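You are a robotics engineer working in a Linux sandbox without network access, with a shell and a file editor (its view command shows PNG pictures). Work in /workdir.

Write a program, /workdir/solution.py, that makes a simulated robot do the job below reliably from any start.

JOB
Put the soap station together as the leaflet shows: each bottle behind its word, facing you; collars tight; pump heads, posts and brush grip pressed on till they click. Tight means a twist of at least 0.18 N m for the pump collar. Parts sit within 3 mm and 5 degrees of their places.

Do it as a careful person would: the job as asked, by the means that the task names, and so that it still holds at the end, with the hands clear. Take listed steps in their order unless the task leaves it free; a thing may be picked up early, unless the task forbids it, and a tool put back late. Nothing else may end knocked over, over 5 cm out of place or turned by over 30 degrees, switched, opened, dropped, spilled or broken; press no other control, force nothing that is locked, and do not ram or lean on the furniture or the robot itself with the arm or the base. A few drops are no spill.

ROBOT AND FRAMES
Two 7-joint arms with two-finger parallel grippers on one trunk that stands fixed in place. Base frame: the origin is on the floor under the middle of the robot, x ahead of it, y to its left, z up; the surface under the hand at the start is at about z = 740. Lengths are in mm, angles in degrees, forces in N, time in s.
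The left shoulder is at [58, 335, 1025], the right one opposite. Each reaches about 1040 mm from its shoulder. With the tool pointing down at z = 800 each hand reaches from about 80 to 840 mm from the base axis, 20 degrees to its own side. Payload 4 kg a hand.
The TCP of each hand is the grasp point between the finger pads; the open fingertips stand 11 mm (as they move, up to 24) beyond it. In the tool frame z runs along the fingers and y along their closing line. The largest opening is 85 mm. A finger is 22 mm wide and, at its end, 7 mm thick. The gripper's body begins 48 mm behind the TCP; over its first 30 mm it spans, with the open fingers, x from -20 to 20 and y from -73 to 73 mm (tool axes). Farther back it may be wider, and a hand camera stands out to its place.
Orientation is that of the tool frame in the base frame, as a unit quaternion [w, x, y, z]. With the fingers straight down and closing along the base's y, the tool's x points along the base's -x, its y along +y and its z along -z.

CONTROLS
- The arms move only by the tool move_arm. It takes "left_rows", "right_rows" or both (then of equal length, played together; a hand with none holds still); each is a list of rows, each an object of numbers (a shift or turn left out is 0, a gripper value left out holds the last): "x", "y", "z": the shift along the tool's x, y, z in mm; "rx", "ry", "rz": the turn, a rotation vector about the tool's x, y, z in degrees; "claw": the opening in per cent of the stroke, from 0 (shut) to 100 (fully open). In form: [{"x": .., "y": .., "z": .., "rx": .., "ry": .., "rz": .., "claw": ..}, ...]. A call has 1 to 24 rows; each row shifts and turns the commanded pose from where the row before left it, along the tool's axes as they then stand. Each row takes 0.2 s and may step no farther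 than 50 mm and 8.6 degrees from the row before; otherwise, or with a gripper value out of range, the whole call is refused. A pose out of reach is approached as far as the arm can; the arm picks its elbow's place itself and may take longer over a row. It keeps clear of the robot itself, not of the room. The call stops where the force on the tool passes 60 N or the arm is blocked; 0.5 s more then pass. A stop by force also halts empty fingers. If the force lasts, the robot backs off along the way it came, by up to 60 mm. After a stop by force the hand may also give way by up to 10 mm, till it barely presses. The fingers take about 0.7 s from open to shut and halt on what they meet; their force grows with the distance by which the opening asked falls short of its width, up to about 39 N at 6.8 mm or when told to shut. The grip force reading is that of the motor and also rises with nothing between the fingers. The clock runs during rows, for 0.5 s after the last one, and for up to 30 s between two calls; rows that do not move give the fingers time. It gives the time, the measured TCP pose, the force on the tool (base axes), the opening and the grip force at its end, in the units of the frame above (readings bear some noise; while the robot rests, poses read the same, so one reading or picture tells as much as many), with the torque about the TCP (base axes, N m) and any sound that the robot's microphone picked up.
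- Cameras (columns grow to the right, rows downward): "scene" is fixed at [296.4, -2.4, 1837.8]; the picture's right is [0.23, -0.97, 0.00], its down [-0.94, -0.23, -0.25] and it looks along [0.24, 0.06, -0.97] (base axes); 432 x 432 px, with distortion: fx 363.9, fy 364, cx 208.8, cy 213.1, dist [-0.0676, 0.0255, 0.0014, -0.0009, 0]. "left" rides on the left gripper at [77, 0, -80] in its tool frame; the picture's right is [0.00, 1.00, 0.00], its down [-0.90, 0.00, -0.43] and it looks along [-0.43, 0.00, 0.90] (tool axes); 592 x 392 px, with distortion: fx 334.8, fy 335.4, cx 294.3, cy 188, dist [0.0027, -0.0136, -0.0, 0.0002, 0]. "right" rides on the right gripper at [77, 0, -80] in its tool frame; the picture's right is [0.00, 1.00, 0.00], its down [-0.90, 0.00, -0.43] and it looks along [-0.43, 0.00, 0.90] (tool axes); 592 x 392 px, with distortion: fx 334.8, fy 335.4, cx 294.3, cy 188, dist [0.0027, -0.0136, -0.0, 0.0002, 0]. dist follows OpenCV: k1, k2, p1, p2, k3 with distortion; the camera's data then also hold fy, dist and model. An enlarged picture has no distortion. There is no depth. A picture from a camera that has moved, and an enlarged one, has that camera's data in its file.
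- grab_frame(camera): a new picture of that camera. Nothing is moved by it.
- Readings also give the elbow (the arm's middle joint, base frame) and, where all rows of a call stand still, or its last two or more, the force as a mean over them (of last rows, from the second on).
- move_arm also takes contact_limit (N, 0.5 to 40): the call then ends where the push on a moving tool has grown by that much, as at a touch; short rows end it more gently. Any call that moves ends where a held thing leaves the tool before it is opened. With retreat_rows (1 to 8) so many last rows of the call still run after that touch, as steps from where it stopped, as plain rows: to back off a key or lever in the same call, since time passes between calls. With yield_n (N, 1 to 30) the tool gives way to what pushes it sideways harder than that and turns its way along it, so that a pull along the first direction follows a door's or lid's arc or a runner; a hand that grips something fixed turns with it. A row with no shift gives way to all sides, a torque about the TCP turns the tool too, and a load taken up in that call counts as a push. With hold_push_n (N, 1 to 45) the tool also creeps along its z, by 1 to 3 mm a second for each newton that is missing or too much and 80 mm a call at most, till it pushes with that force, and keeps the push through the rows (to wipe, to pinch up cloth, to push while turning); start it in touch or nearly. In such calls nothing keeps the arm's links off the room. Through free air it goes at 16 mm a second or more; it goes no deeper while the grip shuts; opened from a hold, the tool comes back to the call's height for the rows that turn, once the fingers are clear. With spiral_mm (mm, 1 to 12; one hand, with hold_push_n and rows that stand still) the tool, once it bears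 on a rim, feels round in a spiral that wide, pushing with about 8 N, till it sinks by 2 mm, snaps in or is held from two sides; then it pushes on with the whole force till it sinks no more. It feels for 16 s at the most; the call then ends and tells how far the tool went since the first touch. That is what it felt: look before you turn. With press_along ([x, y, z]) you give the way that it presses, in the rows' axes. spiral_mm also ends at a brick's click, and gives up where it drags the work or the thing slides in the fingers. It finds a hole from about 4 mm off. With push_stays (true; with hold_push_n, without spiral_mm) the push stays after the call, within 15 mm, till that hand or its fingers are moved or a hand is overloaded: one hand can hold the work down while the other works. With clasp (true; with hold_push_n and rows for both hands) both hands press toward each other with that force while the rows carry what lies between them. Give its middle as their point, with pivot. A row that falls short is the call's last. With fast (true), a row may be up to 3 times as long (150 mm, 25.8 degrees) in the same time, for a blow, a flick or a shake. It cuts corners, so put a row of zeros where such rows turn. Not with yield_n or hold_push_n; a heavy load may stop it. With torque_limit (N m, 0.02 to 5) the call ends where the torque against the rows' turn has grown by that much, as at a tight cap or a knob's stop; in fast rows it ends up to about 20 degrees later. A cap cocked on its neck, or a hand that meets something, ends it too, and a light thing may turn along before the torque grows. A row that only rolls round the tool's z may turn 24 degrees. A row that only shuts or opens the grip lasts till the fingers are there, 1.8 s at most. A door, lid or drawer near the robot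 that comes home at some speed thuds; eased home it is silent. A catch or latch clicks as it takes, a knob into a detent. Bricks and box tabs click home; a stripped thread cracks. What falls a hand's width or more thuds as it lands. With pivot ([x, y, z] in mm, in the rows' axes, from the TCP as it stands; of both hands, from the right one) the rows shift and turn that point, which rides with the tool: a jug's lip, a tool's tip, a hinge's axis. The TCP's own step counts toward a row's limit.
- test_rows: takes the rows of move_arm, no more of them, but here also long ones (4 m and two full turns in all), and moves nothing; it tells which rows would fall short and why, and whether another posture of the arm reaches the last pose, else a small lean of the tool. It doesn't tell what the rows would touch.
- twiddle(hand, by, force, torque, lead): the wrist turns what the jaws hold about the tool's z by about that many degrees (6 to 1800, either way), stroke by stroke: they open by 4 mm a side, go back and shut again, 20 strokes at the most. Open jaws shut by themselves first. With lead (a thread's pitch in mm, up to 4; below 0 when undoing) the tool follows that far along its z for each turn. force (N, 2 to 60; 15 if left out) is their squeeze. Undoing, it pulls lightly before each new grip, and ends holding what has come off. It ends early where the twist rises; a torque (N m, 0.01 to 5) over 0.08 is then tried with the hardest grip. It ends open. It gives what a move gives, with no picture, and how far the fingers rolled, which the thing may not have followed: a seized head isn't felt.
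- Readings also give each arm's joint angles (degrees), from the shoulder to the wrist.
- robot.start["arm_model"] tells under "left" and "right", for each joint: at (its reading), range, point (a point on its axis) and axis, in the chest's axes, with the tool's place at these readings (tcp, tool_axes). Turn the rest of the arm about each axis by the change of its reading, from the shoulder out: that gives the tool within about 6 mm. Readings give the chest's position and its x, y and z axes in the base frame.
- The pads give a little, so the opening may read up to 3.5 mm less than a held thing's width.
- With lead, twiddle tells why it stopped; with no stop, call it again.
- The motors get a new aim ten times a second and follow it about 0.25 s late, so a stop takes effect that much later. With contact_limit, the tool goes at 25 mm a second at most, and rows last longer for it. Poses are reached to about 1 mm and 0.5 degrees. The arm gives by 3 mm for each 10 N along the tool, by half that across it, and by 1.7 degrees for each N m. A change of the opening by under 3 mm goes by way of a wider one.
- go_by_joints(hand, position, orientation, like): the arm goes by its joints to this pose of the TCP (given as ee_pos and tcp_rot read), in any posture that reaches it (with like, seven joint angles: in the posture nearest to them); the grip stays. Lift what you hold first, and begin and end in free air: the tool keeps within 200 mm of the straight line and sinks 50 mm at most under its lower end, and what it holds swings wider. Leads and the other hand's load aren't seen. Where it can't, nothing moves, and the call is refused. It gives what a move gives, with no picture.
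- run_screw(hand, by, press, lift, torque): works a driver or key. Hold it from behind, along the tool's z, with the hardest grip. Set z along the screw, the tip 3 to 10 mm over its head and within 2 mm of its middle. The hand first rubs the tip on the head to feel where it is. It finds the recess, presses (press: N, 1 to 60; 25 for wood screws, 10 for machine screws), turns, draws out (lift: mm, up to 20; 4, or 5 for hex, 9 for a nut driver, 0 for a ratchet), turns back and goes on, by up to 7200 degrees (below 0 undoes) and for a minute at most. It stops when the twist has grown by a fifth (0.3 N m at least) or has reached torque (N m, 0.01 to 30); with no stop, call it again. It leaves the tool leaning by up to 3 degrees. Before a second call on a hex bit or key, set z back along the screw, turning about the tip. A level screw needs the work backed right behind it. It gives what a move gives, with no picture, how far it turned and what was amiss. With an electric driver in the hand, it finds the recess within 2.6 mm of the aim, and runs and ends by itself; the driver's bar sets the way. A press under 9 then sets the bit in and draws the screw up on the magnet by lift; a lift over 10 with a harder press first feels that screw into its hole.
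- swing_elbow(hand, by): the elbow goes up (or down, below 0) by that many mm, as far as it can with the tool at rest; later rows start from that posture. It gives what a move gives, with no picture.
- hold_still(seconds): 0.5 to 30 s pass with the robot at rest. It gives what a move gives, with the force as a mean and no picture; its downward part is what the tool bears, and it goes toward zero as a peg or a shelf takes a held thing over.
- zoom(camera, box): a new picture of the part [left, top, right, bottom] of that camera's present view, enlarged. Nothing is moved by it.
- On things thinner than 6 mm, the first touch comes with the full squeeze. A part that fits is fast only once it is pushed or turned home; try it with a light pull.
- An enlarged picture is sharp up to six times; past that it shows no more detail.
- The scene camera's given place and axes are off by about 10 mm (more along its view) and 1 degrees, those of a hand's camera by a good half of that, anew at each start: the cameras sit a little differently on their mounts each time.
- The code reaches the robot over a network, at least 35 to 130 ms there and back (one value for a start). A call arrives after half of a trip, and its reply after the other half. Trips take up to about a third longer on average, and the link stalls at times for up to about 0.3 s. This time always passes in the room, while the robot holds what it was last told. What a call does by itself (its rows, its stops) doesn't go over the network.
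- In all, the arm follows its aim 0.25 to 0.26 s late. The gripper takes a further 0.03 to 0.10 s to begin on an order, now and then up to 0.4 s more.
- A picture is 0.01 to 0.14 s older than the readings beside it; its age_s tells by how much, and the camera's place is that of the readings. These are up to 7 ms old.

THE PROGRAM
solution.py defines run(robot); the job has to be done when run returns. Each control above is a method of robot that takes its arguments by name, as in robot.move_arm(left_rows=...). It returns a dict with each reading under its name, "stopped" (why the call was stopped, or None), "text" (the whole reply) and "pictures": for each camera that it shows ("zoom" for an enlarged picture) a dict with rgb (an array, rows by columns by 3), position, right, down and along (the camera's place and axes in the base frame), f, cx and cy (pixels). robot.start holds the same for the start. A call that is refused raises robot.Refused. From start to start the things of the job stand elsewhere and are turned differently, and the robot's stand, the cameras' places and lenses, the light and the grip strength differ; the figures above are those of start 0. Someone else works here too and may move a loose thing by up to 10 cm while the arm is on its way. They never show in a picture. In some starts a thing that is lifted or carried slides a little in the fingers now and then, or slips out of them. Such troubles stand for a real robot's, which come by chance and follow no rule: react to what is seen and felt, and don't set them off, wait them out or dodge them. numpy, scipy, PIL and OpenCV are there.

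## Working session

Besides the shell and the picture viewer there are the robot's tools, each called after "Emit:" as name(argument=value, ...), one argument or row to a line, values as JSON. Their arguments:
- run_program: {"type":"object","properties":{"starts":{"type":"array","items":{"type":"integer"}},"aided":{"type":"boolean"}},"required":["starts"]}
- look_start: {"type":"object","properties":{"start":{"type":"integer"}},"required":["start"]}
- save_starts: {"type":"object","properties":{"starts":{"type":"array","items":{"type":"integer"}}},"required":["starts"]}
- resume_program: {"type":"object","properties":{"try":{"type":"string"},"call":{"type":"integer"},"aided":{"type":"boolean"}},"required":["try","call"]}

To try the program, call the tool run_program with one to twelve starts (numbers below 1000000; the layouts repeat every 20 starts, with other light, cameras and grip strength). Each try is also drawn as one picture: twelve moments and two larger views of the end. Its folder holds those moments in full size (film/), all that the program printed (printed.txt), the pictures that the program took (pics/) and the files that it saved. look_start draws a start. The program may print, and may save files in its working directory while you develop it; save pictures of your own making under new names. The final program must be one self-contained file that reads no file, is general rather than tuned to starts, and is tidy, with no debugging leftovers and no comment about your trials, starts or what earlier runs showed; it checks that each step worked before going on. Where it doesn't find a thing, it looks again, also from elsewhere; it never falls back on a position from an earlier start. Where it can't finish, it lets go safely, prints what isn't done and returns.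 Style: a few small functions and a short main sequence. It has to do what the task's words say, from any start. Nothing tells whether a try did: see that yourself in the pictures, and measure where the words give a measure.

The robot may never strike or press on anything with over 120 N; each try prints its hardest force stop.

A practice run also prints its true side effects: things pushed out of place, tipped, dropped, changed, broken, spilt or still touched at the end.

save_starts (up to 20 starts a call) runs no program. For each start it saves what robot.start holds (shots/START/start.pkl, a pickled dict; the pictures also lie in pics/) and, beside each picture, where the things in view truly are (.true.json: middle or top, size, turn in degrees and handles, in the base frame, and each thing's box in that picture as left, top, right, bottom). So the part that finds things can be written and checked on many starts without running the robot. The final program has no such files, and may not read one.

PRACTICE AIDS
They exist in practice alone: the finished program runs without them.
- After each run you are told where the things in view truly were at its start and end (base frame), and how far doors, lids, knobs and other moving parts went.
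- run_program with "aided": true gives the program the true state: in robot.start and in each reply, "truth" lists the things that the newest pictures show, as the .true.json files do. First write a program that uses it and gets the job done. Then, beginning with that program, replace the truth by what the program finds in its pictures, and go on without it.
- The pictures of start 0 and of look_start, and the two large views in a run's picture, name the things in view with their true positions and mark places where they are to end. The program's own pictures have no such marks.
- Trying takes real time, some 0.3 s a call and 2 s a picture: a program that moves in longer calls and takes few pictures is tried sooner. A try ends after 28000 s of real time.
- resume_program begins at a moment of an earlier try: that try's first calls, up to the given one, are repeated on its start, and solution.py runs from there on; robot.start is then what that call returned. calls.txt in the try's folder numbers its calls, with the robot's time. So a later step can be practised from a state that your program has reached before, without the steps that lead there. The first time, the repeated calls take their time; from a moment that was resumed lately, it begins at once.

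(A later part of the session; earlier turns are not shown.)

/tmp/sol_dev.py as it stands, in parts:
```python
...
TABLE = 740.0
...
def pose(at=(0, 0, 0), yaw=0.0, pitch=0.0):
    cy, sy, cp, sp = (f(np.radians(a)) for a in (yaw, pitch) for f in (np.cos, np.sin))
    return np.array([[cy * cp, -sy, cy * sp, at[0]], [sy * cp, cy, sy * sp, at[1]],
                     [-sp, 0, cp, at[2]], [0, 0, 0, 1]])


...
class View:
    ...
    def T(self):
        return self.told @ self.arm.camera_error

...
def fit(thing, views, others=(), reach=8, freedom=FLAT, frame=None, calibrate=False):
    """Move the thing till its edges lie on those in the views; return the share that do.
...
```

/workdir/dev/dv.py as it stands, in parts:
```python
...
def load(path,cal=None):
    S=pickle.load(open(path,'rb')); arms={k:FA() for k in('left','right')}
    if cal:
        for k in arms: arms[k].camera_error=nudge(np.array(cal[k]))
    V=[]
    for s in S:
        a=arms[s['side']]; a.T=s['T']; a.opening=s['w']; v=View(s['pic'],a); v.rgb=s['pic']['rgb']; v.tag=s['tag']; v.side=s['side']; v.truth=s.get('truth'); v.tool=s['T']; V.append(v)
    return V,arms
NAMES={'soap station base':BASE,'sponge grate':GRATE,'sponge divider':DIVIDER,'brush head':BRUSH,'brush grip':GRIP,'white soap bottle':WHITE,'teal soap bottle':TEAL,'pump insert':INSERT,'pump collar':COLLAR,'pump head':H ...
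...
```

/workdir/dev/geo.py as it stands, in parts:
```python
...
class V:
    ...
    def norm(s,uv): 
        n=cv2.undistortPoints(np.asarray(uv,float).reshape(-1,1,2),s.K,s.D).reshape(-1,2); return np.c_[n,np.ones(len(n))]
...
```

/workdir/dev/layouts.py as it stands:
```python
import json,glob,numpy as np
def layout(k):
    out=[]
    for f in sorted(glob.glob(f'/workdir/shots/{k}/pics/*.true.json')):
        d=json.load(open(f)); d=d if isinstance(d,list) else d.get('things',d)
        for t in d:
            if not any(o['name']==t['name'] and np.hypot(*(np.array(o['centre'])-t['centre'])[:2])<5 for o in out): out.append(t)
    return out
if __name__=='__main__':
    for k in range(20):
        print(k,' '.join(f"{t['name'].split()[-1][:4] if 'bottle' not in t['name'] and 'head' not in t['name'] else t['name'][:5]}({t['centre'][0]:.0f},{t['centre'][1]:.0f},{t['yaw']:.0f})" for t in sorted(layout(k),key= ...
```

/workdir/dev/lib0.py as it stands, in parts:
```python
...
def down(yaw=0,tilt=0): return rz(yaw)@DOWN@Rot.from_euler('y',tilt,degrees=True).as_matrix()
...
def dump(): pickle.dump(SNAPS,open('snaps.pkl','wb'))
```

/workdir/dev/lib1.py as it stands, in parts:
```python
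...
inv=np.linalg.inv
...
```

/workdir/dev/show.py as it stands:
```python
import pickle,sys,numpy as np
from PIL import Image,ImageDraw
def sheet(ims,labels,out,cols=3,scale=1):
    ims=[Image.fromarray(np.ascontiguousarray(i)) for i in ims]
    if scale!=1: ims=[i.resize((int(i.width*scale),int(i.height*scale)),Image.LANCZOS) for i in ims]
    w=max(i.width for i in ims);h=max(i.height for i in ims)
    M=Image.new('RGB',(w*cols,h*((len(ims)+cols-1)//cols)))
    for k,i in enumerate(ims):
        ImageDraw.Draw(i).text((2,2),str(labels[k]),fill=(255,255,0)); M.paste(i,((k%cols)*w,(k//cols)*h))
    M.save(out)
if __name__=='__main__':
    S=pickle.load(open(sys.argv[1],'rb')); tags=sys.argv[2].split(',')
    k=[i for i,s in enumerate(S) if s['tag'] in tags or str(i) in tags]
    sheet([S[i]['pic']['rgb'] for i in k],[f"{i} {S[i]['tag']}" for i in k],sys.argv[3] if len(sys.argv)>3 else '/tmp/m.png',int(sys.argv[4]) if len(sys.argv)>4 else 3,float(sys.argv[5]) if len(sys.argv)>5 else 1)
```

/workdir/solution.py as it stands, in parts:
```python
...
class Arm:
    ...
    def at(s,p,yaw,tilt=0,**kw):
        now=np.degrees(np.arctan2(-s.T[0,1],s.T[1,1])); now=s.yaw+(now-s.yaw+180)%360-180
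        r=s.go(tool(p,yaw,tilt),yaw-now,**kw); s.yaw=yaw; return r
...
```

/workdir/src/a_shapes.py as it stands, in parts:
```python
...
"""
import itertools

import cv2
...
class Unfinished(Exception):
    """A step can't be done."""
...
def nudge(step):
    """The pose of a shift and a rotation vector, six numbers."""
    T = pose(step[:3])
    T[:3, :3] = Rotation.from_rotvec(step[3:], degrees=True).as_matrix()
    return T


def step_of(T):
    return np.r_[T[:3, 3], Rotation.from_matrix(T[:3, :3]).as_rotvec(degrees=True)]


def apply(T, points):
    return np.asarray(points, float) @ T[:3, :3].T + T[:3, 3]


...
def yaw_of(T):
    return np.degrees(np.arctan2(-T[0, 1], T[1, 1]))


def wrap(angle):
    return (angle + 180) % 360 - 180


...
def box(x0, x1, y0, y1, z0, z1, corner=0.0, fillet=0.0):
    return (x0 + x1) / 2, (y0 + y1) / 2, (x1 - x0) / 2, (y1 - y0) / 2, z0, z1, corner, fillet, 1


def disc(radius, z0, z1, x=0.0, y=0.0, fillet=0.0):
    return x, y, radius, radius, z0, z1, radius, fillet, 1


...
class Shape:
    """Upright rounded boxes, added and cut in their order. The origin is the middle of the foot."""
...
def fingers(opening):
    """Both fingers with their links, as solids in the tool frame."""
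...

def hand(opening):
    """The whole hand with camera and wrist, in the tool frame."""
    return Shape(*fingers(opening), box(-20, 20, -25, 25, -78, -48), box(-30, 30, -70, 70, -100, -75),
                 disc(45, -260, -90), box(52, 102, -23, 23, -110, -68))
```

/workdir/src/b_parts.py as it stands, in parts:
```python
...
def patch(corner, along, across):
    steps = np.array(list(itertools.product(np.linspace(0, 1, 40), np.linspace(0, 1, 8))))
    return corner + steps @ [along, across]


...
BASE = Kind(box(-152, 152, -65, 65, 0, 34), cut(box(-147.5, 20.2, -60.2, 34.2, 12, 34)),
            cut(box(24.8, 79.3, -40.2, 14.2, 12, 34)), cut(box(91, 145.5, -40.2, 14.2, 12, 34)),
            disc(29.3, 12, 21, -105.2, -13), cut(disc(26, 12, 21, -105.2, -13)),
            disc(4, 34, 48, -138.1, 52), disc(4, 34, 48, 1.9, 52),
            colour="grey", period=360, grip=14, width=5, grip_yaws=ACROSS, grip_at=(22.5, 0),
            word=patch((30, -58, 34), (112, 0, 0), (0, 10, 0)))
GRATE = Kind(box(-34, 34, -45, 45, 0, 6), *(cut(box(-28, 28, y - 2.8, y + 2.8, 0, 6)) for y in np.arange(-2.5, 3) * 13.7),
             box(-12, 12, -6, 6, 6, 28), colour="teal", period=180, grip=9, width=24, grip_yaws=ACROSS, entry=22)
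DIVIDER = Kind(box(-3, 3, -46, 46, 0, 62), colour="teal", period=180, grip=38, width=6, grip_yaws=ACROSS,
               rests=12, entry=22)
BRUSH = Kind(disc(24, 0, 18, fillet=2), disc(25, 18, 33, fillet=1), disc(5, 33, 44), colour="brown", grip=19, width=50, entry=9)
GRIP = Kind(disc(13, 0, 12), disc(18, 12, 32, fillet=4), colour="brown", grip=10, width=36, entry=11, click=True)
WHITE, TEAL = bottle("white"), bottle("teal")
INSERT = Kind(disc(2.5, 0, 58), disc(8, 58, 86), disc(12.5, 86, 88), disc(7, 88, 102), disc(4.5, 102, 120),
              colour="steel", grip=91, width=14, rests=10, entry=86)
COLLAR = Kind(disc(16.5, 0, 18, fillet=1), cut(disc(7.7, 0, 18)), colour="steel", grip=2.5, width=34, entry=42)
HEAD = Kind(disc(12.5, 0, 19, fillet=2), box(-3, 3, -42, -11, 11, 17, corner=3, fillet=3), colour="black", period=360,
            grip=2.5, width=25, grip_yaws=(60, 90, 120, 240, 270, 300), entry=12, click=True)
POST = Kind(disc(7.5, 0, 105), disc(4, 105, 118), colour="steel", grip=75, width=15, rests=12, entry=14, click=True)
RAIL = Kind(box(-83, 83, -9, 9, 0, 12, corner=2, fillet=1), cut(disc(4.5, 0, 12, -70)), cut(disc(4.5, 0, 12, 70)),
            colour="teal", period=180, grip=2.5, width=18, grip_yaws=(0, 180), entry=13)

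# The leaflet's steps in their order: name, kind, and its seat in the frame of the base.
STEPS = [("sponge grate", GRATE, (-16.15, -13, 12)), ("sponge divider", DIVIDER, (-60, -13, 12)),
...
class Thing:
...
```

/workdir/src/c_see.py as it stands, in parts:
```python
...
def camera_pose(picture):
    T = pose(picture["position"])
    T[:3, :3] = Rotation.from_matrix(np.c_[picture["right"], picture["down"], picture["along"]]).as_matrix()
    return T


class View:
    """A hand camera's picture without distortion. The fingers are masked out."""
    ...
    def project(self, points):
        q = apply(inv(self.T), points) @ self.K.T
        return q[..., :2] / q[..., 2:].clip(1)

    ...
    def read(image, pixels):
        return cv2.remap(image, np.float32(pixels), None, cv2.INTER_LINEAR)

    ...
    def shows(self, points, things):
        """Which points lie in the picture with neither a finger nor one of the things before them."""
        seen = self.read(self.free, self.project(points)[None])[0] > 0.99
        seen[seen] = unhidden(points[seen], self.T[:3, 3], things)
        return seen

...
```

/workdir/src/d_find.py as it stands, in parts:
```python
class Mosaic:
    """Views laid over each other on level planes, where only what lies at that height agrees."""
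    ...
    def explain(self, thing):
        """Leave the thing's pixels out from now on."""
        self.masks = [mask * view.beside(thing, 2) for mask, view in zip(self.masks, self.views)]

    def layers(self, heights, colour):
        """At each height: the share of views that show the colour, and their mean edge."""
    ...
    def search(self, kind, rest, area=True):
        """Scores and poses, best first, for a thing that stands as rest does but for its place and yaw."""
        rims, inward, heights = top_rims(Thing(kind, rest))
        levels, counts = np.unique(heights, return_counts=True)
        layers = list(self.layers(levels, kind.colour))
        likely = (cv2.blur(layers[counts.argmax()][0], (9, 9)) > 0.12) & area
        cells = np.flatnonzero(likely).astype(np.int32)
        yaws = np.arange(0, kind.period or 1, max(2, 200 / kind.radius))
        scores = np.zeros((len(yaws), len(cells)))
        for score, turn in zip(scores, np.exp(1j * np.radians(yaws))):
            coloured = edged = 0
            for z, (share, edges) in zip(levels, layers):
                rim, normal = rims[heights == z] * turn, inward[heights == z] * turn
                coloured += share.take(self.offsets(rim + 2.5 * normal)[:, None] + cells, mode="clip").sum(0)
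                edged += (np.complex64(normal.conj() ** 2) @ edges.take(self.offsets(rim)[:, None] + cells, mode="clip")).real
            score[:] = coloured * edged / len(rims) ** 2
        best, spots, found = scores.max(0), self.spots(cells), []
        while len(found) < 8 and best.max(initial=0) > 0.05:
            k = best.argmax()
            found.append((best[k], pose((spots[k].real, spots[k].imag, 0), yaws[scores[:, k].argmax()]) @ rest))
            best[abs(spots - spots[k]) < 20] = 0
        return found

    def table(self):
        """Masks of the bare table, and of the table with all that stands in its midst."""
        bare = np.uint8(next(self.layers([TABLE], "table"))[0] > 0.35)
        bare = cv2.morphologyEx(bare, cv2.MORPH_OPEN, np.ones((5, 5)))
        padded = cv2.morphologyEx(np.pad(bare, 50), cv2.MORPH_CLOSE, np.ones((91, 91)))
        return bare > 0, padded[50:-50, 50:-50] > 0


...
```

View /tmp/m.png

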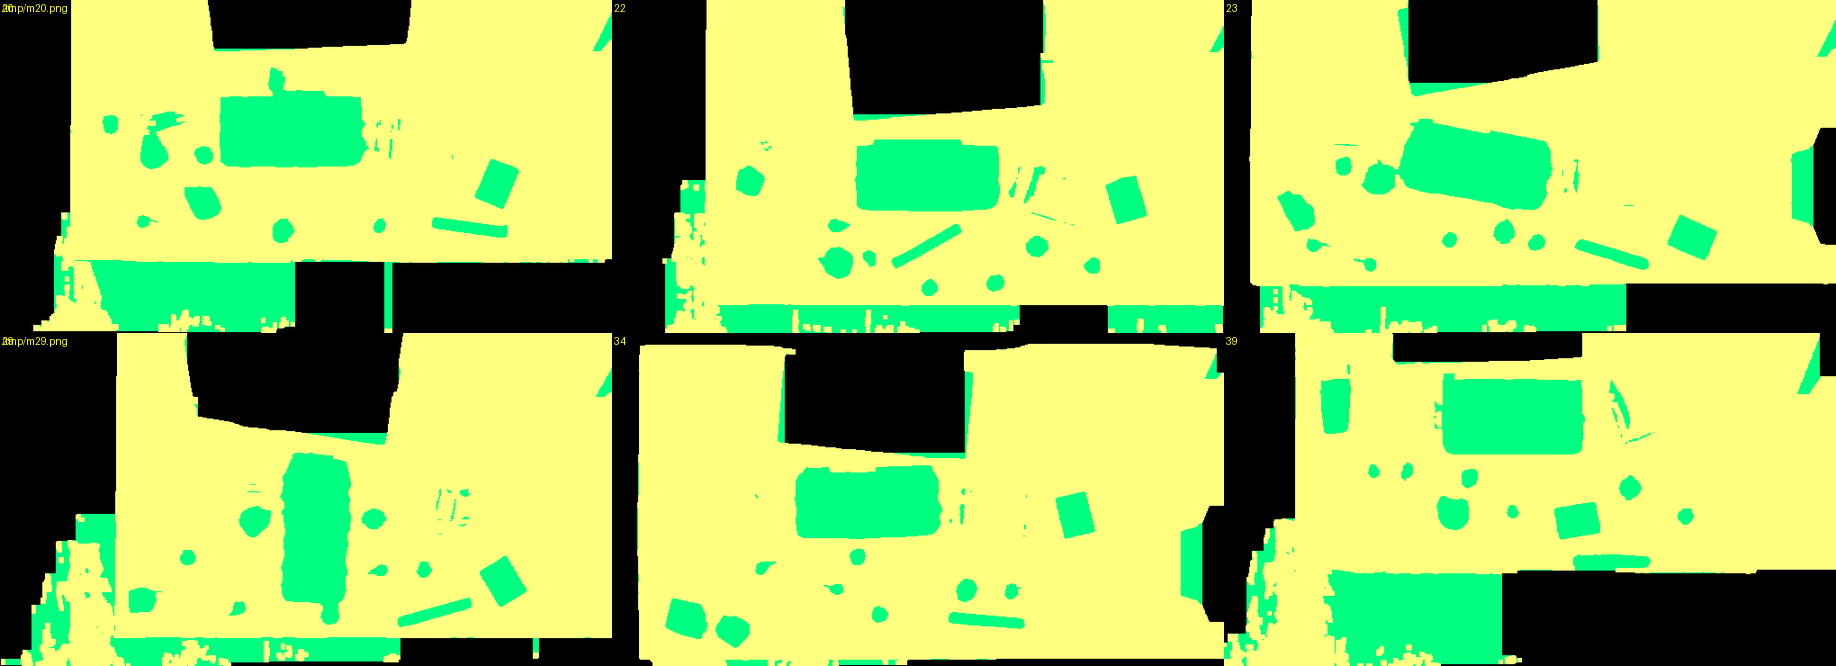

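```bash
cd /workdir; grep -h "settle" runs/008_start0/log.txt | head -40; grep -h -A3 "above" runs/008_start0/log.txt | grep -v settle | head -50; cat runs/009_start29/log.txt; sed -n 1,12p runs/008_start0/calls.txt | cut -c1-250
```

```text
   settle [-0.3 -0.4  0.2] [-0.2 -0.4  0. ]
   settle [-0.2 -0.4  0. ] [-0.1  0.7 -0.1]
   settle [-0.1  0.7 -0.1] [-0.2  0.4 -0.3]
   settle [ 1.2  1.6 -0.2] [-0.3 -0.5  0.3]
   settle [-0.3 -0.5  0.3] [-0.3 -0.4 -0.2]
   settle [-0.3 -0.4 -0.2] [0.9 0.6 0.3]
   settle [0.3 0.2 0.9] [-0.3  0.8 -0.5]
   settle [-0.3  0.8 -0.5] [-0.4 -0.7  0.3]
   settle [-0.4 -0.7  0.3] [ 0.8  0.1 -0.1]
   settle [-1.2 -0.3  0.3] [-0.5 -0.1 -0.7]
   settle [-0.5 -0.1 -0.7] [0.2 0.2 0.9]
   settle [0.2 0.2 0.9] [-0.   0.6 -0.7]
   settle [-1.4  1.9  0.6] [-0.   0.  -0.9]
   settle [ 0.4 -0.1 -1.1] [-0.1  0.4 -0.2]
   settle [-0.1  0.4 -0.2] [ 0.1  0.4 -0. ]
   settle [ 0.1  0.4 -0. ] [-0.2 -0.5 -0. ]
   settle [0.9 0.1 0.5] [-0.5  0.2 -0.3]
   settle [-0.5  0.2 -0.3] [-0.6 -0.1 -0.4]
   settle [-0.6 -0.1 -0.4] [0.5 0.7 1. ]
   settle [ 0.5  0.4 -0.2] [-0.7 -0.8 -0.2]
   settle [-0.7 -0.8 -0.2] [ 0.2  0.7 -0. ]
   settle [ 0.2  0.7 -0. ] [ 0.5 -0.5  0.4]
   settle [-0.1 -0.5  0.3] [ 0.1  0.5 -0.1]
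   settle [ 0.1  0.5 -0.1] [ 0.   0.6 -0.3]
   settle [ 0.   0.6 -0.3] [-1.  -0.7  0.8]
   settle [-0.5  0.9 -0.4] [-0.1 -0.   0.3]
   settle [-0.7 -0.9  1. ] [ 0.5  0.5 -0. ]
   settle [ 0.5  0.5 -0. ] [ 0.  -0.2 -0.4]
   settle [-0.2  0.4  1.6] [ 0.2 -1.  -0.4]
   settle [ 0.2 -1.  -0.4] [-0.2  1.2  0.4]
   settle [-0.2  1.2  0.4] [ 0.3 -0.4 -0.6]
   settle [-0.6  0.6  0.5] [ 1.   0.  -1.1]
   settle [ 1.   0.  -1.1] [-0.6 -0.2  0.8]
   settle [-0.6 -0.2  0.8] [-0.6  0.2 -0.1]
   settle [-0.5 -1.3  1.7] [ 0.5 -0.4  0.2]
   settle [ 0.5 -0.4  0.2] [ 0.1 -0.3 -0.6]
   settle [ 0.2 -0.5 -0.3] [0.3 0.2 0.5]
   settle [0.3 0.2 0.5] [0.5 0.1 0.1]
   settle [0.5 0.1 0.1] [-0.5  0.1 -0.1]
   settle [0.7 1.2 0.9] [ 0.1 -0.1 -0.7]
23 above [608.6  44.5 813.6] F [-1.2 -0.2 -0.7] T [-0.01, -0.05, -0.02] w 24.0 38.8 
  expect [609.5  45.1 785.9]
25 touch [610.9  45.7 785. ] F [-0.2 -0.1  1.2] T [0.02, 0.05, -0.02] w 24.0 39.0 ["stopped in row 5 (right hand): the force on the tool changed by as much as was asked; the commanded pose now lies on the row's line, as far along as the tool got"]
26 open [610.4  45.7 784.9] F [-0.4 -0.4 -0.3] T [0.0, 0.02, -0.02] w 39.7 0.0 
--
49 above [609.5  88.4 844.2] F [-0.9  1.  -1.4] T [0.0, -0.03, 0.01] w 6.1 37.5 
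  expect [609.5  89.  815.5]
51 touch [609.4  89.9 813.7] F [0.6 1.9 1.1] T [0.11, 0.09, -0.07] w 6.1 37.0 ["stopped in row 5 (right hand): the force on the tool changed by as much as was asked; the commanded pose now lies on the row's line, as far along as the tool got"]
52 open [609.5  89.3 813.9] F [ 0.4 -0.4 -0.2] T [0.04, 0.05, 0.0] w 20.1 0.0 
--
78 above [609.7 134.7 804.9] F [-0.4  0.  -0.3] T [0.03, 0.0, -0.03] w 0.0 31.7 
  expect [609.5 134.2 790.9]
79 touch [608.6 134.9 786.3] F [-1.   0.1  0.5] T [-0.03, 0.02, -0.02] w 0.0 31.3 
81 open [609.  134.5 786.7] F [ 0.6 -0.1  0.3] T [-0.01, 0.01, 0.03] w 59.7 0.1 
--
102 above [605.3 134.7 836.1] F [-0.3  0.6 -0.6] T [-0.02, -0.04, 0.02] w 35.1 38.1 
  expect [605.8 134.2 818.5]
104 touch [605.8 134.  813.7] F [ 0.3  0.3 -0.8] T [0.03, 0.02, 0.04] w 35.1 38.5 
106 push [607.3 131.2 794.4] F [-7.3  2.7 25. ] T [-1.11, 0.28, -0.29] w 35.1 39.3 
--
132 above [609.6 -22.9 899.4] F [-0.6 -0.2 -2.4] T [-0.02, 0.01, 0.01] w 25.8 38.7 
  expect [609.5 -23.1 873.1]
134 touch [609.8 -22.7 871.6] F [-1.6  0.   0.9] T [-0.03, -0.01, -0.03] w 25.8 38.8 
136 open [610.3 -22.8 870.2] F [0.2 1.  1.1] T [-0.02, -0.04, 0.01] w 40.0 0.0 
--
170 above [605.4 -89.  900.9] F [-1.   0.2 -1.6] T [0.0, -0.02, 0.0] w 25.2 38.9 
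  expect [605.5 -89.2 872.5]
172 touch [605.5 -89.4 872.9] F [ 0.  -0.2  1.1] T [0.01, 0.07, 0.02] w 25.2 39.5 ["stopped in row 5 (left hand): the force on the tool changed by as much as was asked; the commanded pose now lies on the row's line, as far along as the tool got"]
173 open [606.1 -89.4 872.7] F [-0.1  0.   0.2] T [0.03, 0.01, 0.01] w 40.4 0.0 
--
194 above [606.  -23.3 983. ] F [ 0.4  0.3 -0.5] T [0.05, 0.01, 0.0] w 13.8 38.6 
  expect [605.4 -23.1 890.9]
199 touch [605.1 -23.5 891. ] F [-0.8  1.4  0.9] T [0.0, 0.01, -0.03] w 13.8 39.0 ["stopped in row 15 (left hand): the force on the tool changed by as much as was asked; the commanded pose now lies on the row's line, as far along as the tool got"]
200 open [605.1 -23.4 890.7] F [-0.2  0.2  0.4] T [0.0, 0.02, -0.03] w 30.4 0.0 
--
219 above [610.  -23.2 930. ] F [ 0.6  0.1 -0.8] T [0.02, 0.02, -0.01] w 34.2 38.5 
  expect [609.5 -23.1 875.8]
222 touch [610.1 -22.3 879.4] F [0.9 0.3 0. ] T [-0.01, -0.01, 0.01] w 34.2 38.6 ["stopped in row 9 (left hand): the force on the tool changed by as much as was asked; the commanded pose now lies on the row's line, as far along as the tool got"]
290 twiddle [610.5 -22.9 875. ] F [-0.6  0.3 -0.4] T [-0.01, -0.02, 0.01] w 51.5 0.2 ['fingers rolled: 731.0', 'strokes: 6', 'stopped: the twist at the wrist rose to the torque asked for']
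--
313 above [609.4 -22.4 930.6] F [0.3 0.2 0.8] T [-0.02, -0.03, 0.01] w 24.6 39.1 
  expect [609.5 -23.1 909.5]
314 touch [609.  -22.6 920.5] F [-0.9 -0.7 -0.2] T [-0.02, -0.03, 0.02] w 24.6 38.6 ["stopped in row 3 (left hand): the force on the tool changed by as much as was asked; the commanded pose now lies on the row's line, as far along as the tool got"]
318 spiral [608.5 -23.  910.1] F [-1.  -0.2  1.4] T [-0.02, 0.01, -0.01] w 24.6 38.6 ['the left tool went since the first touch: [-0.2, -0.1, -6.2]', 'heard: snap', 'stopped in row 2 (left hand): it sank and bears again, or is held from two sides; the commanded pose is now the measured one']
--
346 above [669.1  27.5 881.9] F [-0.5 -0.6  0. ] T [0.0, 0.03, 0.0] w 14.8 37.9 
  expect [669.   27.1 862.5]
348 touch [669.2  27.8 862. ] F [ 0.2  1.7 -0.1] T [0.02, 0.0, 0.01] w 14.8 39.1 ['heard: snap', "stopped in row 4 (right hand): the force on the tool changed by as much as was asked; the commanded pose now lies on the row's line, as far along as the tool got"]
351 push [669.1  28.  861.8] F [-7.8 -3.2 25.2] T [-0.25, 0.16, -0.04] w 14.8 38.8 
--
[ 1.  -0.4  0.3] [-1.4  1.3 -0. ] None
[-2.4  0.8 -2.2] [-0.2 -0.9  0.8] None
[ 0.7 -0.6  3.4] [ 1.9  1.2 -0.3] None
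[ 2.   0.8 -0.5] [ 1.8 -0.2  1.8] None
[-3.6  0.4 -2. ] [ 0.8  0.6 -0.7] None
[ 1.2  0.6 -0.9] [-2.7 -2.2 -0.5] None
19 SHORT [423.9 -15.8 949.5] F [ 0.6 -1.1 -0.3] T [0.01, -0.02, 0.0] w 85.2 0.1 ['right hand out of reach, approached as far as the arm can: row 4 (row 4: joint 6, 7 at its end (1 is at the shoulder); short by 6.0 mm and 6.0 degrees)']
21 SHORT [423.8 -17.1 948.6] F [-0.7  0.3 -0.1] T [0.0, 0.06, 0.0] w 85.2 0.0 ['right hand out of reach, approached as far as the arm can: row 1 (row 1: joint 6, 7 at its end (1 is at the shoulder); short by 4.0 mm and 6.0 degrees)']
24 SHORT [ 400.1 -374.4 1025.1] F [ 0.2 -0.1  0.8] T [0.02, 0.03, 0.0] w 85.2 0.1 ['right hand out of reach, approached as far as the arm can: row 12 (row 12: joint 6, 7 at its end (1 is at the shoulder); short by 10.0 mm and 2.0 degrees)']
28 SHORT [438.5  33.6 964. ] F [ 0.2 -0.3 -0.2] T [0.01, 0.01, 0.01] w 85.4 0.0 ['left hand out of reach, approached as far as the arm can: row 13 (row 13: joint 1 at its end (1 is at the shoulder); short by 9.0 mm and 0.0 degrees)']
29 SHORT [439.9  32.9 963.8] F [-0.2  0.   0.1] T [0.03, 0.03, -0.01] w 85.4 0.1 ['left hand out of reach, approached as far as the arm can: row 1 (row 1: joint 1 at its end (1 is at the shoulder); short by 4.0 mm and 2.0 degrees)']
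31 SHORT [438.1  29.6 962.4] F [-0.6 -0.3  0.7] T [0.02, -0.01, -0.02] w 85.4 0.1 ['left hand out of reach, approached as far as the arm can: row 4 (row 4: joint 1 at its end (1 is at the shoulder); short by 5.0 mm and 6.0 degrees)']
1 1.7 s move_arm
2 4.0 s move_arm
3 4.0 s grab_frame
4 5.7 s move_arm
5 6.5 s move_arm
6 7.2 s move_arm
7 8.1 s move_arm
8 9.9 s move_arm
9 11.2 s move_arm
10 11.2 s grab_frame
11 13.6 s move_arm
12 13.7 s grab_frame
```

```bash
cd /workdir; cat > dev/t4.py <<'E'
from dv import *
from layouts import layout
V,arms=load('/workdir/runs/009_start20/snaps.pkl'); v=V[0]; M=inv(v.tool)@v.told
def cover(design,z):
    g=np.mgrid[200:900:10,-660:660:10].reshape(2,-1).T; P=np.c_[g,np.full(len(g),TABLE+z)]; n=0
    for s in(1,-1):
        for x,y,h,wind in design:
            b=np.degrees(np.arctan2(y-335,x-58)); T=pose((x,s*y,h),s*(b+wind),180); v.told=T@M
            assert norm([x-58,y-335,h+310-1025])<722,(x,y,h)
            n=n+v.read(v.free,v.project(P)[None])[0]
    return n.reshape(70,132)
pts=[(t['centre'][0],t['centre'][1]) for k in range(20) for t in layout(k) if t['name'] in NAMES]
ims=[]
A=[(350,470,1090),(350,130,1090),(630,110,1040),(640,430,1060)]
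B=[(330,480,1090),(340,150,1090),(520,60,1070),(650,200,1040),(630,450,1060)]
for D in ([(*p,w) for p in A for w in(60,240)],[(*p,w) for p in A for w in(30,210)],[(*p,w) for p in A for w in(20,200)],[(*p,w) for p in B for w in(30,210)]):
    for z in(15,125):
        c=cover(D,z); im=cv2.resize(cv2.applyColorMap((c*32).clip(0,255).astype(np.uint8),cv2.COLORMAP_JET)[...,::-1],None,fx=5,fy=5,interpolation=0)
        k=[c[int((x-200)/10),int((y+660)/10)] for x,y in pts]; print(z,np.bincount(np.round(k).astype(int)))
        for x,y in pts: cv2.circle(im,(int((y+660)/2),int((x-200)/2)),2,(0,0,0),-1)
        ims.append(im[::-1,::-1])
sheet(ims,range(8),'/tmp/m.png',2)
E
cd dev; python t4.py
```

```text
15 [  0   0   0   3  28 115  67  43  40  18   6]
125 [  0   7  36  36 144  66  28   3]
15 [  0   0   1   5  28  33 105 108  39   1]
125 [  0   0  22  71 122  68  36   1]
15 [  0   0   0   6  17  49 101 109  33   5]
125 [ 0  0 45 78 73 86 25 13]
15 [ 0  0  0  5  0  9 44 48 63 62 70 17  2]
125 [ 0  0 11 19 57 89 79 38 14 13]
```

View /tmp/m.png

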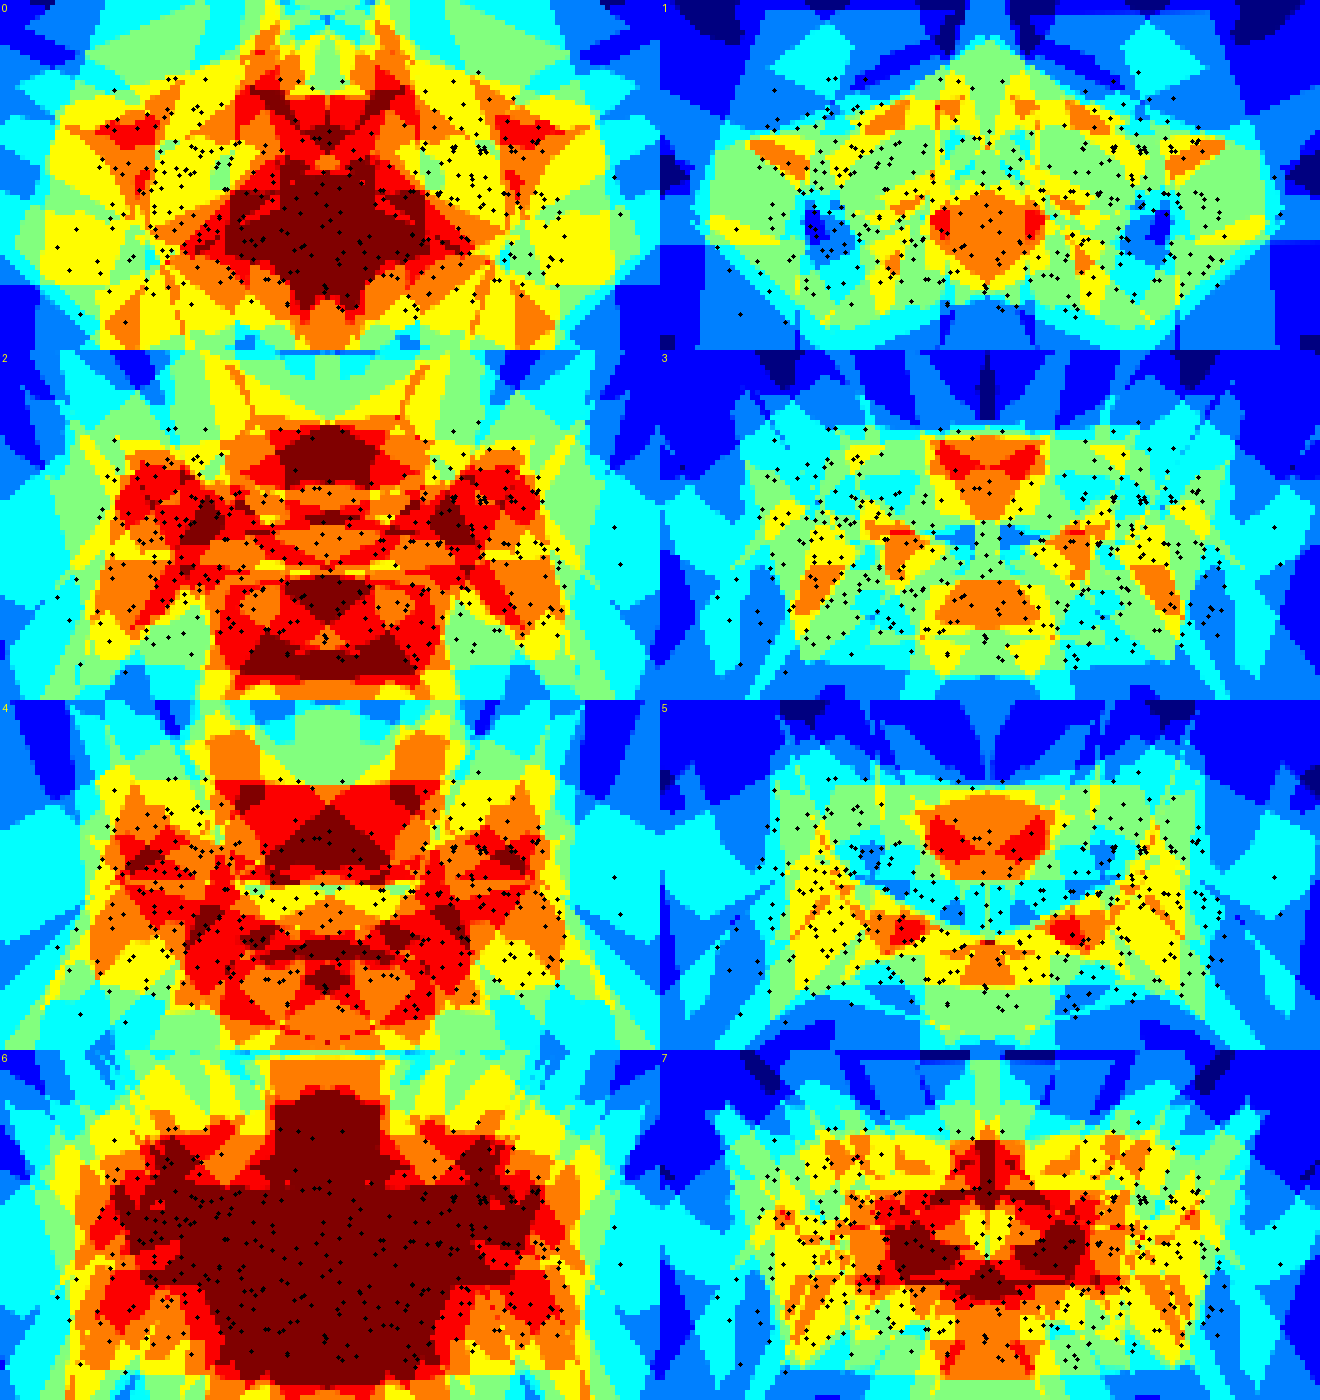

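```bash
cd /workdir; python - <<'E'
p='src/a_shapes.py'; s=open(p).read()
s=s.replace("import itertools\n","import functools\nimport itertools\n")
s=s.replace('''def hand(opening):''','''@functools.lru_cache(None)
def hand(opening):''')
s=s.replace("disc(45, -260, -90)","disc(45, -200, -90)")
open(p,'w').write(s)
p='src/b_parts.py'; s=open(p).read()
s=s.replace('''# The leaflet's steps''','''HOLDER = Shape(box(-68, 68, -40, 40, 0, 8), box(-58, 58, -28, 28, 8, 96))
BOARD = Shape(box(-85, 118, -52, 52, 0, 12), box(74, 83, -42, 42, 12, 30), box(90, 99, -42, 42, 12, 30))
LEAFLET = Shape(box(0, 300, -270, 270, -60, 0))
TABLE_TOP = Shape(box(150, 1100, -900, 900, TABLE - 30, TABLE))

# The leaflet's steps''')
open(p,'w').write(s)
p='src/d_find.py'; s=open(p).read()
s=s.replace('''        likely = (cv2.blur(layers[counts.argmax()][0], (9, 9)) > 0.12) & area
''','''        width, least = (45, 0.6) if kind.radius > 100 else (9, 0.12)
        likely = (cv2.blur(layers[counts.argmax()][0], (width, width)) > least) & area
''')
s+='''

def lettering(thing, views, others):
    """How much the patch that bears the thing's word looks written on, or None if no view shows it."""
    points, marks = apply(thing.T, thing.kind.word.reshape(-1, 3)), []
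    for view in views:
        pixels = view.project(points).reshape(*thing.kind.word.shape[:2], 2)
        area = cv2.contourArea(np.float32(pixels[[0, 0, -1, -1], [0, -1, -1, 0]]))
        if area > 70 and view.shows(points, [thing, *others]).mean() > 0.9:
            marks.append(abs(np.diff(view.read(view.image, pixels).mean(2), 2, axis=0)).mean())
    return np.median(marks) if marks else None
'''
open(p,'w').write(s)
p='src/b_parts.py'; s=open(p).read()
s=s.replace('''    steps = np.array(list(itertools.product(np.linspace(0, 1, 40), np.linspace(0, 1, 8))))
    return corner + steps @ [along, across]''','''    return corner + np.mgrid[0:1:20j, 0:1:8j].transpose(1, 2, 0) @ [along, across]''')
s=s.replace(''',
            word=patch((30, -58, 34), (112, 0, 0), (0, 10, 0)))''',')')
open(p,'w').write(s)
E
cat > src/e_arm.py <<'E'


# ---------------------------------------------------------------- moving

class Slipped(Exception):
    """The thing is not, or no longer, between the fingers."""


def poses_between(start, goal, turn, pace, swing=7.0):
    """Poses from start to goal, turning by turn about the vertical and easing in and out."""
    shift = goal[:3, 3] - start[:3, 3]
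    lean = step_of(inv(start) @ pose(yaw=-turn) @ goal)[3:]
    count = int(max(norm(shift) / pace, (abs(turn) + norm(lean)) / swing) + 2)
    speed = np.minimum(np.minimum(np.arange(count) + 1, count - np.arange(count)), 2)
    poses = []
    for share in np.cumsum(speed) / speed.sum():
        poses.append(pose(yaw=share * turn) @ start @ nudge(np.r_[0, 0, 0, share * lean]))
        poses[-1][:3, 3] = start[:3, 3] + share * shift
    return poses


def rows_through(poses):
    return [dict(zip(("x", "y", "z", "rx", "ry", "rz"), step_of(inv(a) @ b).tolist())) for a, b in zip(poses, poses[1:])]


class Arm:
    """One arm with its hand and camera. T is the measured pose of the TCP, aim the commanded one."""

    def __init__(self, robot, side):
        self.robot, self.side, self.sign = robot, side, 1 if side == "left" else -1
        self.shoulder = np.add(robot.start["chest position"], robot.start["arm_model"][side]["point"][1])
        self.camera_error, self.bias, self.mounts, self.mount = np.eye(4), np.zeros(3), [], None
        self.note(robot.start)

    def note(self, reply):
        w, x, y, z = reply[self.side + "_tcp_rot"]
        self.T = self.aim = pose(reply[self.side + "_ee_pos"] + self.bias)
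        self.T[:3, :3] = Rotation.from_quat([x, y, z, w]).as_matrix()
        self.opening, self.joints = reply[self.side + "_grip_width"], reply[self.side + "_joint angles"]
        log_reply(self, reply)
        return reply

    def bearing(self, at):
        return np.degrees(np.arctan2(at[1] - self.shoulder[1], at[0] - self.shoulder[0]))

    def wind(self, T):
        """The tool's yaw counted from the way the arm points; the last joint stands at about 150 less this."""
        return (self.sign * (yaw_of(T) - self.bearing(T[:3, 3])) + 35) % 360 - 35

    def downward(self, at, wind):
        return pose(at, self.bearing(at) + self.sign * wind, 180)

    def strain(self, T):
        """How near the pose is to the ends of the arm's reach and of its last joint."""
        reach, wind = norm(apply(T, (0, 0, -310)) - self.shoulder), self.wind(T)
        if not (280 < reach < 725 and 0 <= wind <= 290):
            return np.inf
        return ((reach - 500) / 225) ** 6 + ((wind - 145) / 145) ** 6

    def path(self, start, goal, pace=45, swing=8.0):
        """Poses from start to goal, turning the way round that the last joint allows."""
        wind = self.wind(start)
        if start is self.aim:
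            wind += 360 * round((150 - self.joints[6] - wind) / 360)
        turn = self.sign * (self.wind(goal) - wind) + self.bearing(goal[:3, 3]) - self.bearing(start[:3, 3])
        if abs(wrap(turn)) < 10 and norm(goal[:2, 3] - start[:2, 3]) < 30:
            turn = wrap(turn)
        return poses_between(start, goal, turn, pace, swing)

    def can_follow(self, waypoints):
        poses = [self.aim]
        for start, goal in zip([self.aim, *waypoints], waypoints):
            poses += self.path(start, goal, 1e4, 100)[:-1] * int(norm(goal[:2, 3] - start[:2, 3]) > 1) + [goal]
        reply = self.robot.test_rows(**{self.side + "_rows": rows_through(poses)[:24]})
        log("test", self.side, len(poses), reply["text"][:300])
        return self.side + " hand would fall short" not in reply

    def play(self, rows, **options):
        for first in range(0, len(rows), 24):
            reply = self.note(self.robot.move_arm(**{self.side + "_rows": rows[first:first + 24]}, **options))
            if reply["stopped"] or "out of reach" in reply["text"]:
                return reply, False
        return reply, True

    def move(self, goal, pace=45, opening=None, **options):
        """Go straight to the goal. The reply tells if something stopped the hand."""
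        rows = rows_through([self.aim, *self.path(self.aim, goal, pace)])
        if opening is not None:
            rows[0]["claw"] = min(100.0, opening / 0.85)
        reply, arrived = self.play(rows, **options)
        log("   move", goal[:3, 3], "err", step_of(inv(goal) @ self.T))
        if arrived and norm(self.T[:3, 3] - goal[:3, 3]) < 10:
            self.aim = goal @ nudge(step_of(inv(goal) @ self.T) * (0.5 if pace <= 15 else 0))
        return reply

    def grip(self, opening):
        aim = self.aim
        reply, _ = self.play([{"claw": min(100.0, opening / 0.85)}])
        self.aim = aim
        return reply

    def press(self, force, **options):
        """Push straight down."""
        return self.play([{}] * 4, hold_push_n=force, press_along=(-self.T[2, :3]).tolist(), **options)[0]

    def unwind(self, goal):
        """Go to the goal by the joints, into the posture with the elbow up and out."""
        like = [-self.sign * self.bearing(goal[:3, 3]) - 30, 25, -45, 90, 20, 75, 150 - self.wind(goal)]
        x, y, z, w = Rotation.from_matrix(goal[:3, :3]).as_quat().tolist()
        self.note(self.robot.go_by_joints(hand=self.side, position=goal[:3, 3].tolist(), orientation=[w, x, y, z],
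                                          like=[float(angle) for angle in like]))

    def look(self):
        """A new view. The camera's place, which is told more exactly than the TCP's, corrects the latter."""
        picture = self.robot.grab_frame(camera=self.side)["pictures"][self.side]
        if self.mount is None:
            self.mounts.append(inv(self.T) @ camera_pose(picture))
        else:
            shift = (camera_pose(picture) @ inv(self.mount))[:3, 3] - self.T[:3, 3]
            self.bias, self.T, self.aim = self.bias + shift, pose(shift) @ self.T, pose(shift) @ self.aim
        log_picture(self, picture)
        return View(picture, self)
E
cat > src/f_bench.py <<'E'


# ---------------------------------------------------------------- what is where

class Bench:
    """The two arms and all that is known to stand on the table."""

    def __init__(self, robot):
        self.arms = [Arm(robot, "left"), Arm(robot, "right")]
        self.base, self.loose, self.mounted, self.fixed = None, [], [], [Thing(TABLE_TOP, pose())]
        self.views, self.mosaic, self.area = [], None, None

    def things(self, *but):
        return [thing for thing in [self.base, *self.loose, *self.mounted, *self.fixed] if thing and thing not in but]


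def sweep(bench, arm):
    """Views of the arm's half of the table, each spot from two opposite sides."""
    spots = [(x, arm.sign * y, z) for x, y, z in ((350, 470, 1090), (640, 430, 1060), (630, 110, 1040), (350, 130, 1090))]
    views = []
    for spot, wind in [(spot, 30) for spot in spots] + [(spot, 210) for spot in spots[::-1]]:
        arm.move(arm.downward(spot, wind), opening=85)
        views.append(arm.look())
    return views


def calibrate(arm, views):
    """Find how the arm's camera sits on its mount, from the base as it shows from opposite sides."""
    arm.mount = nudge(step_of(np.mean(arm.mounts, axis=0)))
    found = Mosaic(views, *BOUNDS).search(BASE, pose((0, 0, TABLE)))
    if not found:
        raise Unfinished("I don't see the base")
    base = Thing(BASE, found[0][1])
    shares = [fit(base, views, reach=reach, calibrate=True) for reach in (24, 10, 4)]
    log("calibrate", arm.side, found[0][0], shares, step_of(arm.camera_error), step_of(base.T), step_of(arm.mount))


BOUNDS = (180, -680), (920, 680)
LOOSE = [TEAL, WHITE, GRATE, RAIL, BRUSH, GRIP, COLLAR, COLLAR, HEAD, HEAD, DIVIDER, INSERT, INSERT, POST, POST]


def take_stock(bench):
    """Find the base, the parts, their holders and the leaflet in the views."""
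    bench.mosaic = Mosaic(bench.views, *BOUNDS)
    bench.area = bench.mosaic.table()[1]
    for kind in [BASE, *LOOSE]:
        found = bench.mosaic.search(kind, pose((0, 0, TABLE + kind.rests)), bench.area)
        if not found or found[0][0] < 0.18:
            raise Unfinished("I don't see all the parts")
        bench.loose.append(Thing(kind, found[0][1]))
        bench.mosaic.explain(bench.loose[-1])
        log("found", kind_name(kind), [round(f[0], 2) for f in found[:3]], step_of(found[0][1]))
    bench.base = bench.loose.pop(0)
    for shape, kind in ((HOLDER, INSERT), (BOARD, POST)):
        divider = next(thing for thing in bench.loose if thing.kind is DIVIDER).T[:2, 3] @ (1, 1j)
        near, far = sorted((thing.T[:2, 3] @ (1, 1j) for thing in bench.loose if thing.kind is kind), key=lambda at: abs(at - divider))
        bench.fixed.append(Thing(shape, pose(((near + far).real / 2, (near + far).imag / 2, TABLE), np.angle(near - far, deg=True))))
    for thing in [bench.base, *bench.loose]:
        share = fit(thing, bench.views, bench.things(thing), reach=5)
        log_fit("survey", thing, share)
    bench.fixed.append(leaflet(bench))


def leaflet(bench):
    """The leaflet leans back from where the table ends behind the base."""
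    mosaic, (x, y) = bench.mosaic, bench.base.T[:2, 3]
    spots = mosaic.spots(np.flatnonzero(~bench.area))
    spots = spots[(spots.real > x + 60) & (abs(spots.imag - y) < 170)]
    log("leaflet", spots.real.min(initial=BOUNDS[1][0]))
    return Thing(LEAFLET, pose((spots.real.min(initial=BOUNDS[1][0]) - 10, y, TABLE), pitch=-65))


def survey(bench):
    for arm in bench.arms:
        arm.unwind(arm.downward((350, arm.sign * 470, 1090), 30))
    for arm in bench.arms:
        views = sweep(bench, arm)
        calibrate(arm, views)
        bench.views += views
    take_stock(bench)
E
cat > src/z_dev.py <<'E'


import pickle, time
np.set_printoptions(precision=1, suppress=True, linewidth=200)
_LOG = open('log.txt', 'w'); _SN = []; _S = dict(t=0, truth=None, tag='')
def log(*a): print(f"{_S['t']:4.0f}", *[f'{x:.2f}' if isinstance(x, float) else x for x in a], file=_LOG, flush=True)
def kind_name(k): return next(n for n, v in globals().items() if v is k)
def log_reply(arm, r):
    _S['t'] = r['t']; s = arm.side
    extra = [l for l in r['text'].split('\n') if not l.startswith(('t:', 'right_', 'left_', 'chest', 'left joints', 'right joints'))]
    log('   ', s[0], arm.T[:3, 3], 'F', np.array(r[s + '_force']), 'w', arm.opening, 'j', np.round(arm.joints).astype(int), extra or '')
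def log_picture(arm, pic):
    _SN.append(dict(tag=_S['tag'], side=arm.side, pic=pic, T=arm.T.copy(), w=arm.opening, truth=_S['truth'], cal=arm.camera_error.copy(), t=_S['t']))
    with open('snaps.pk', 'ab') as f: pickle.dump(_SN[-1], f)
    log('picture', len(_SN) - 1)
_N = {'soap station base': BASE, 'sponge grate': GRATE, 'sponge divider': DIVIDER, 'brush head': BRUSH, 'brush grip': GRIP, 'white soap bottle': WHITE, 'teal soap bottle': TEAL, 'pump insert': INSERT, 'pump collar': COLLAR, 'pump head': HEAD, 'rail post': POST, 'cloth rail': RAIL}
def log_fit(tag, thing, share):
    k = thing.kind; c = apply(thing.T, (0, -14.6 * (k is HEAD), k.height / 2))
    tr = [t for s in (_SN if tag == 'survey' else _SN[-1:]) for t in s['truth'] or [] if _N.get(t['name']) is k]
    t = min(tr, key=lambda t: norm(c - t['centre'])) if tr else None
    log('FIT', tag, kind_name(k), f'{share:.2f}', c, f'yaw {yaw_of(thing.T):.1f} tilt {np.degrees(np.arccos(min(1, thing.T[2, 2]))):.1f}', *(['| off', c - t['centre'], 'true yaw', t['yaw'], 'tilt', t['tilt']] if t else []))
    with open('snaps.pk', 'ab') as f: pickle.dump(dict(fit=tag, kind=kind_name(k), T=thing.T.copy(), share=share, n=len(_SN) - 1), f)
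class _Spy:
    def __init__(s, r): s.r = r; s.start = r.start
    def __getattr__(s, n):
        def f(**kw):
            r = getattr(s.r, n)(**kw)
            if n == 'grab_frame': _S['truth'] = r.get('truth')
            return r
        return f
_run = run
def run(robot):
    t0 = time.process_time(); _run(_Spy(robot)); log('cpu', time.process_time() - t0)
E
cat > src/g_job.py <<'E'


def run(robot):
    bench = Bench(robot)
    survey(bench)
    for b in bench.loose:
        if b.kind.word is not None:
            log(kind_name(b.kind), yaw_of(b.T), [lettering(Thing(b.kind, b.T @ pose(yaw=a)), bench.views, bench.things(b)) for a in (0, 90, 180, 270)])
    arm = bench.arms[0]
    arm.can_follow([arm.downward((500, 0, 900), 100), arm.downward((500, 0, 800), 100)])
    arm.can_follow([arm.downward((900, 0, 900), 100)])
E
cat > build.sh <<'E'
#!/bin/bash
cd /workdir; cat src/[a-z]_*.py > solution.py; python -m pyflakes solution.py 2>/dev/null; python -c "import ast;ast.parse(open('solution.py').read())"; wc -l solution.py
E
chmod +x build.sh; ./build.sh
```

```text
740 solution.py
```

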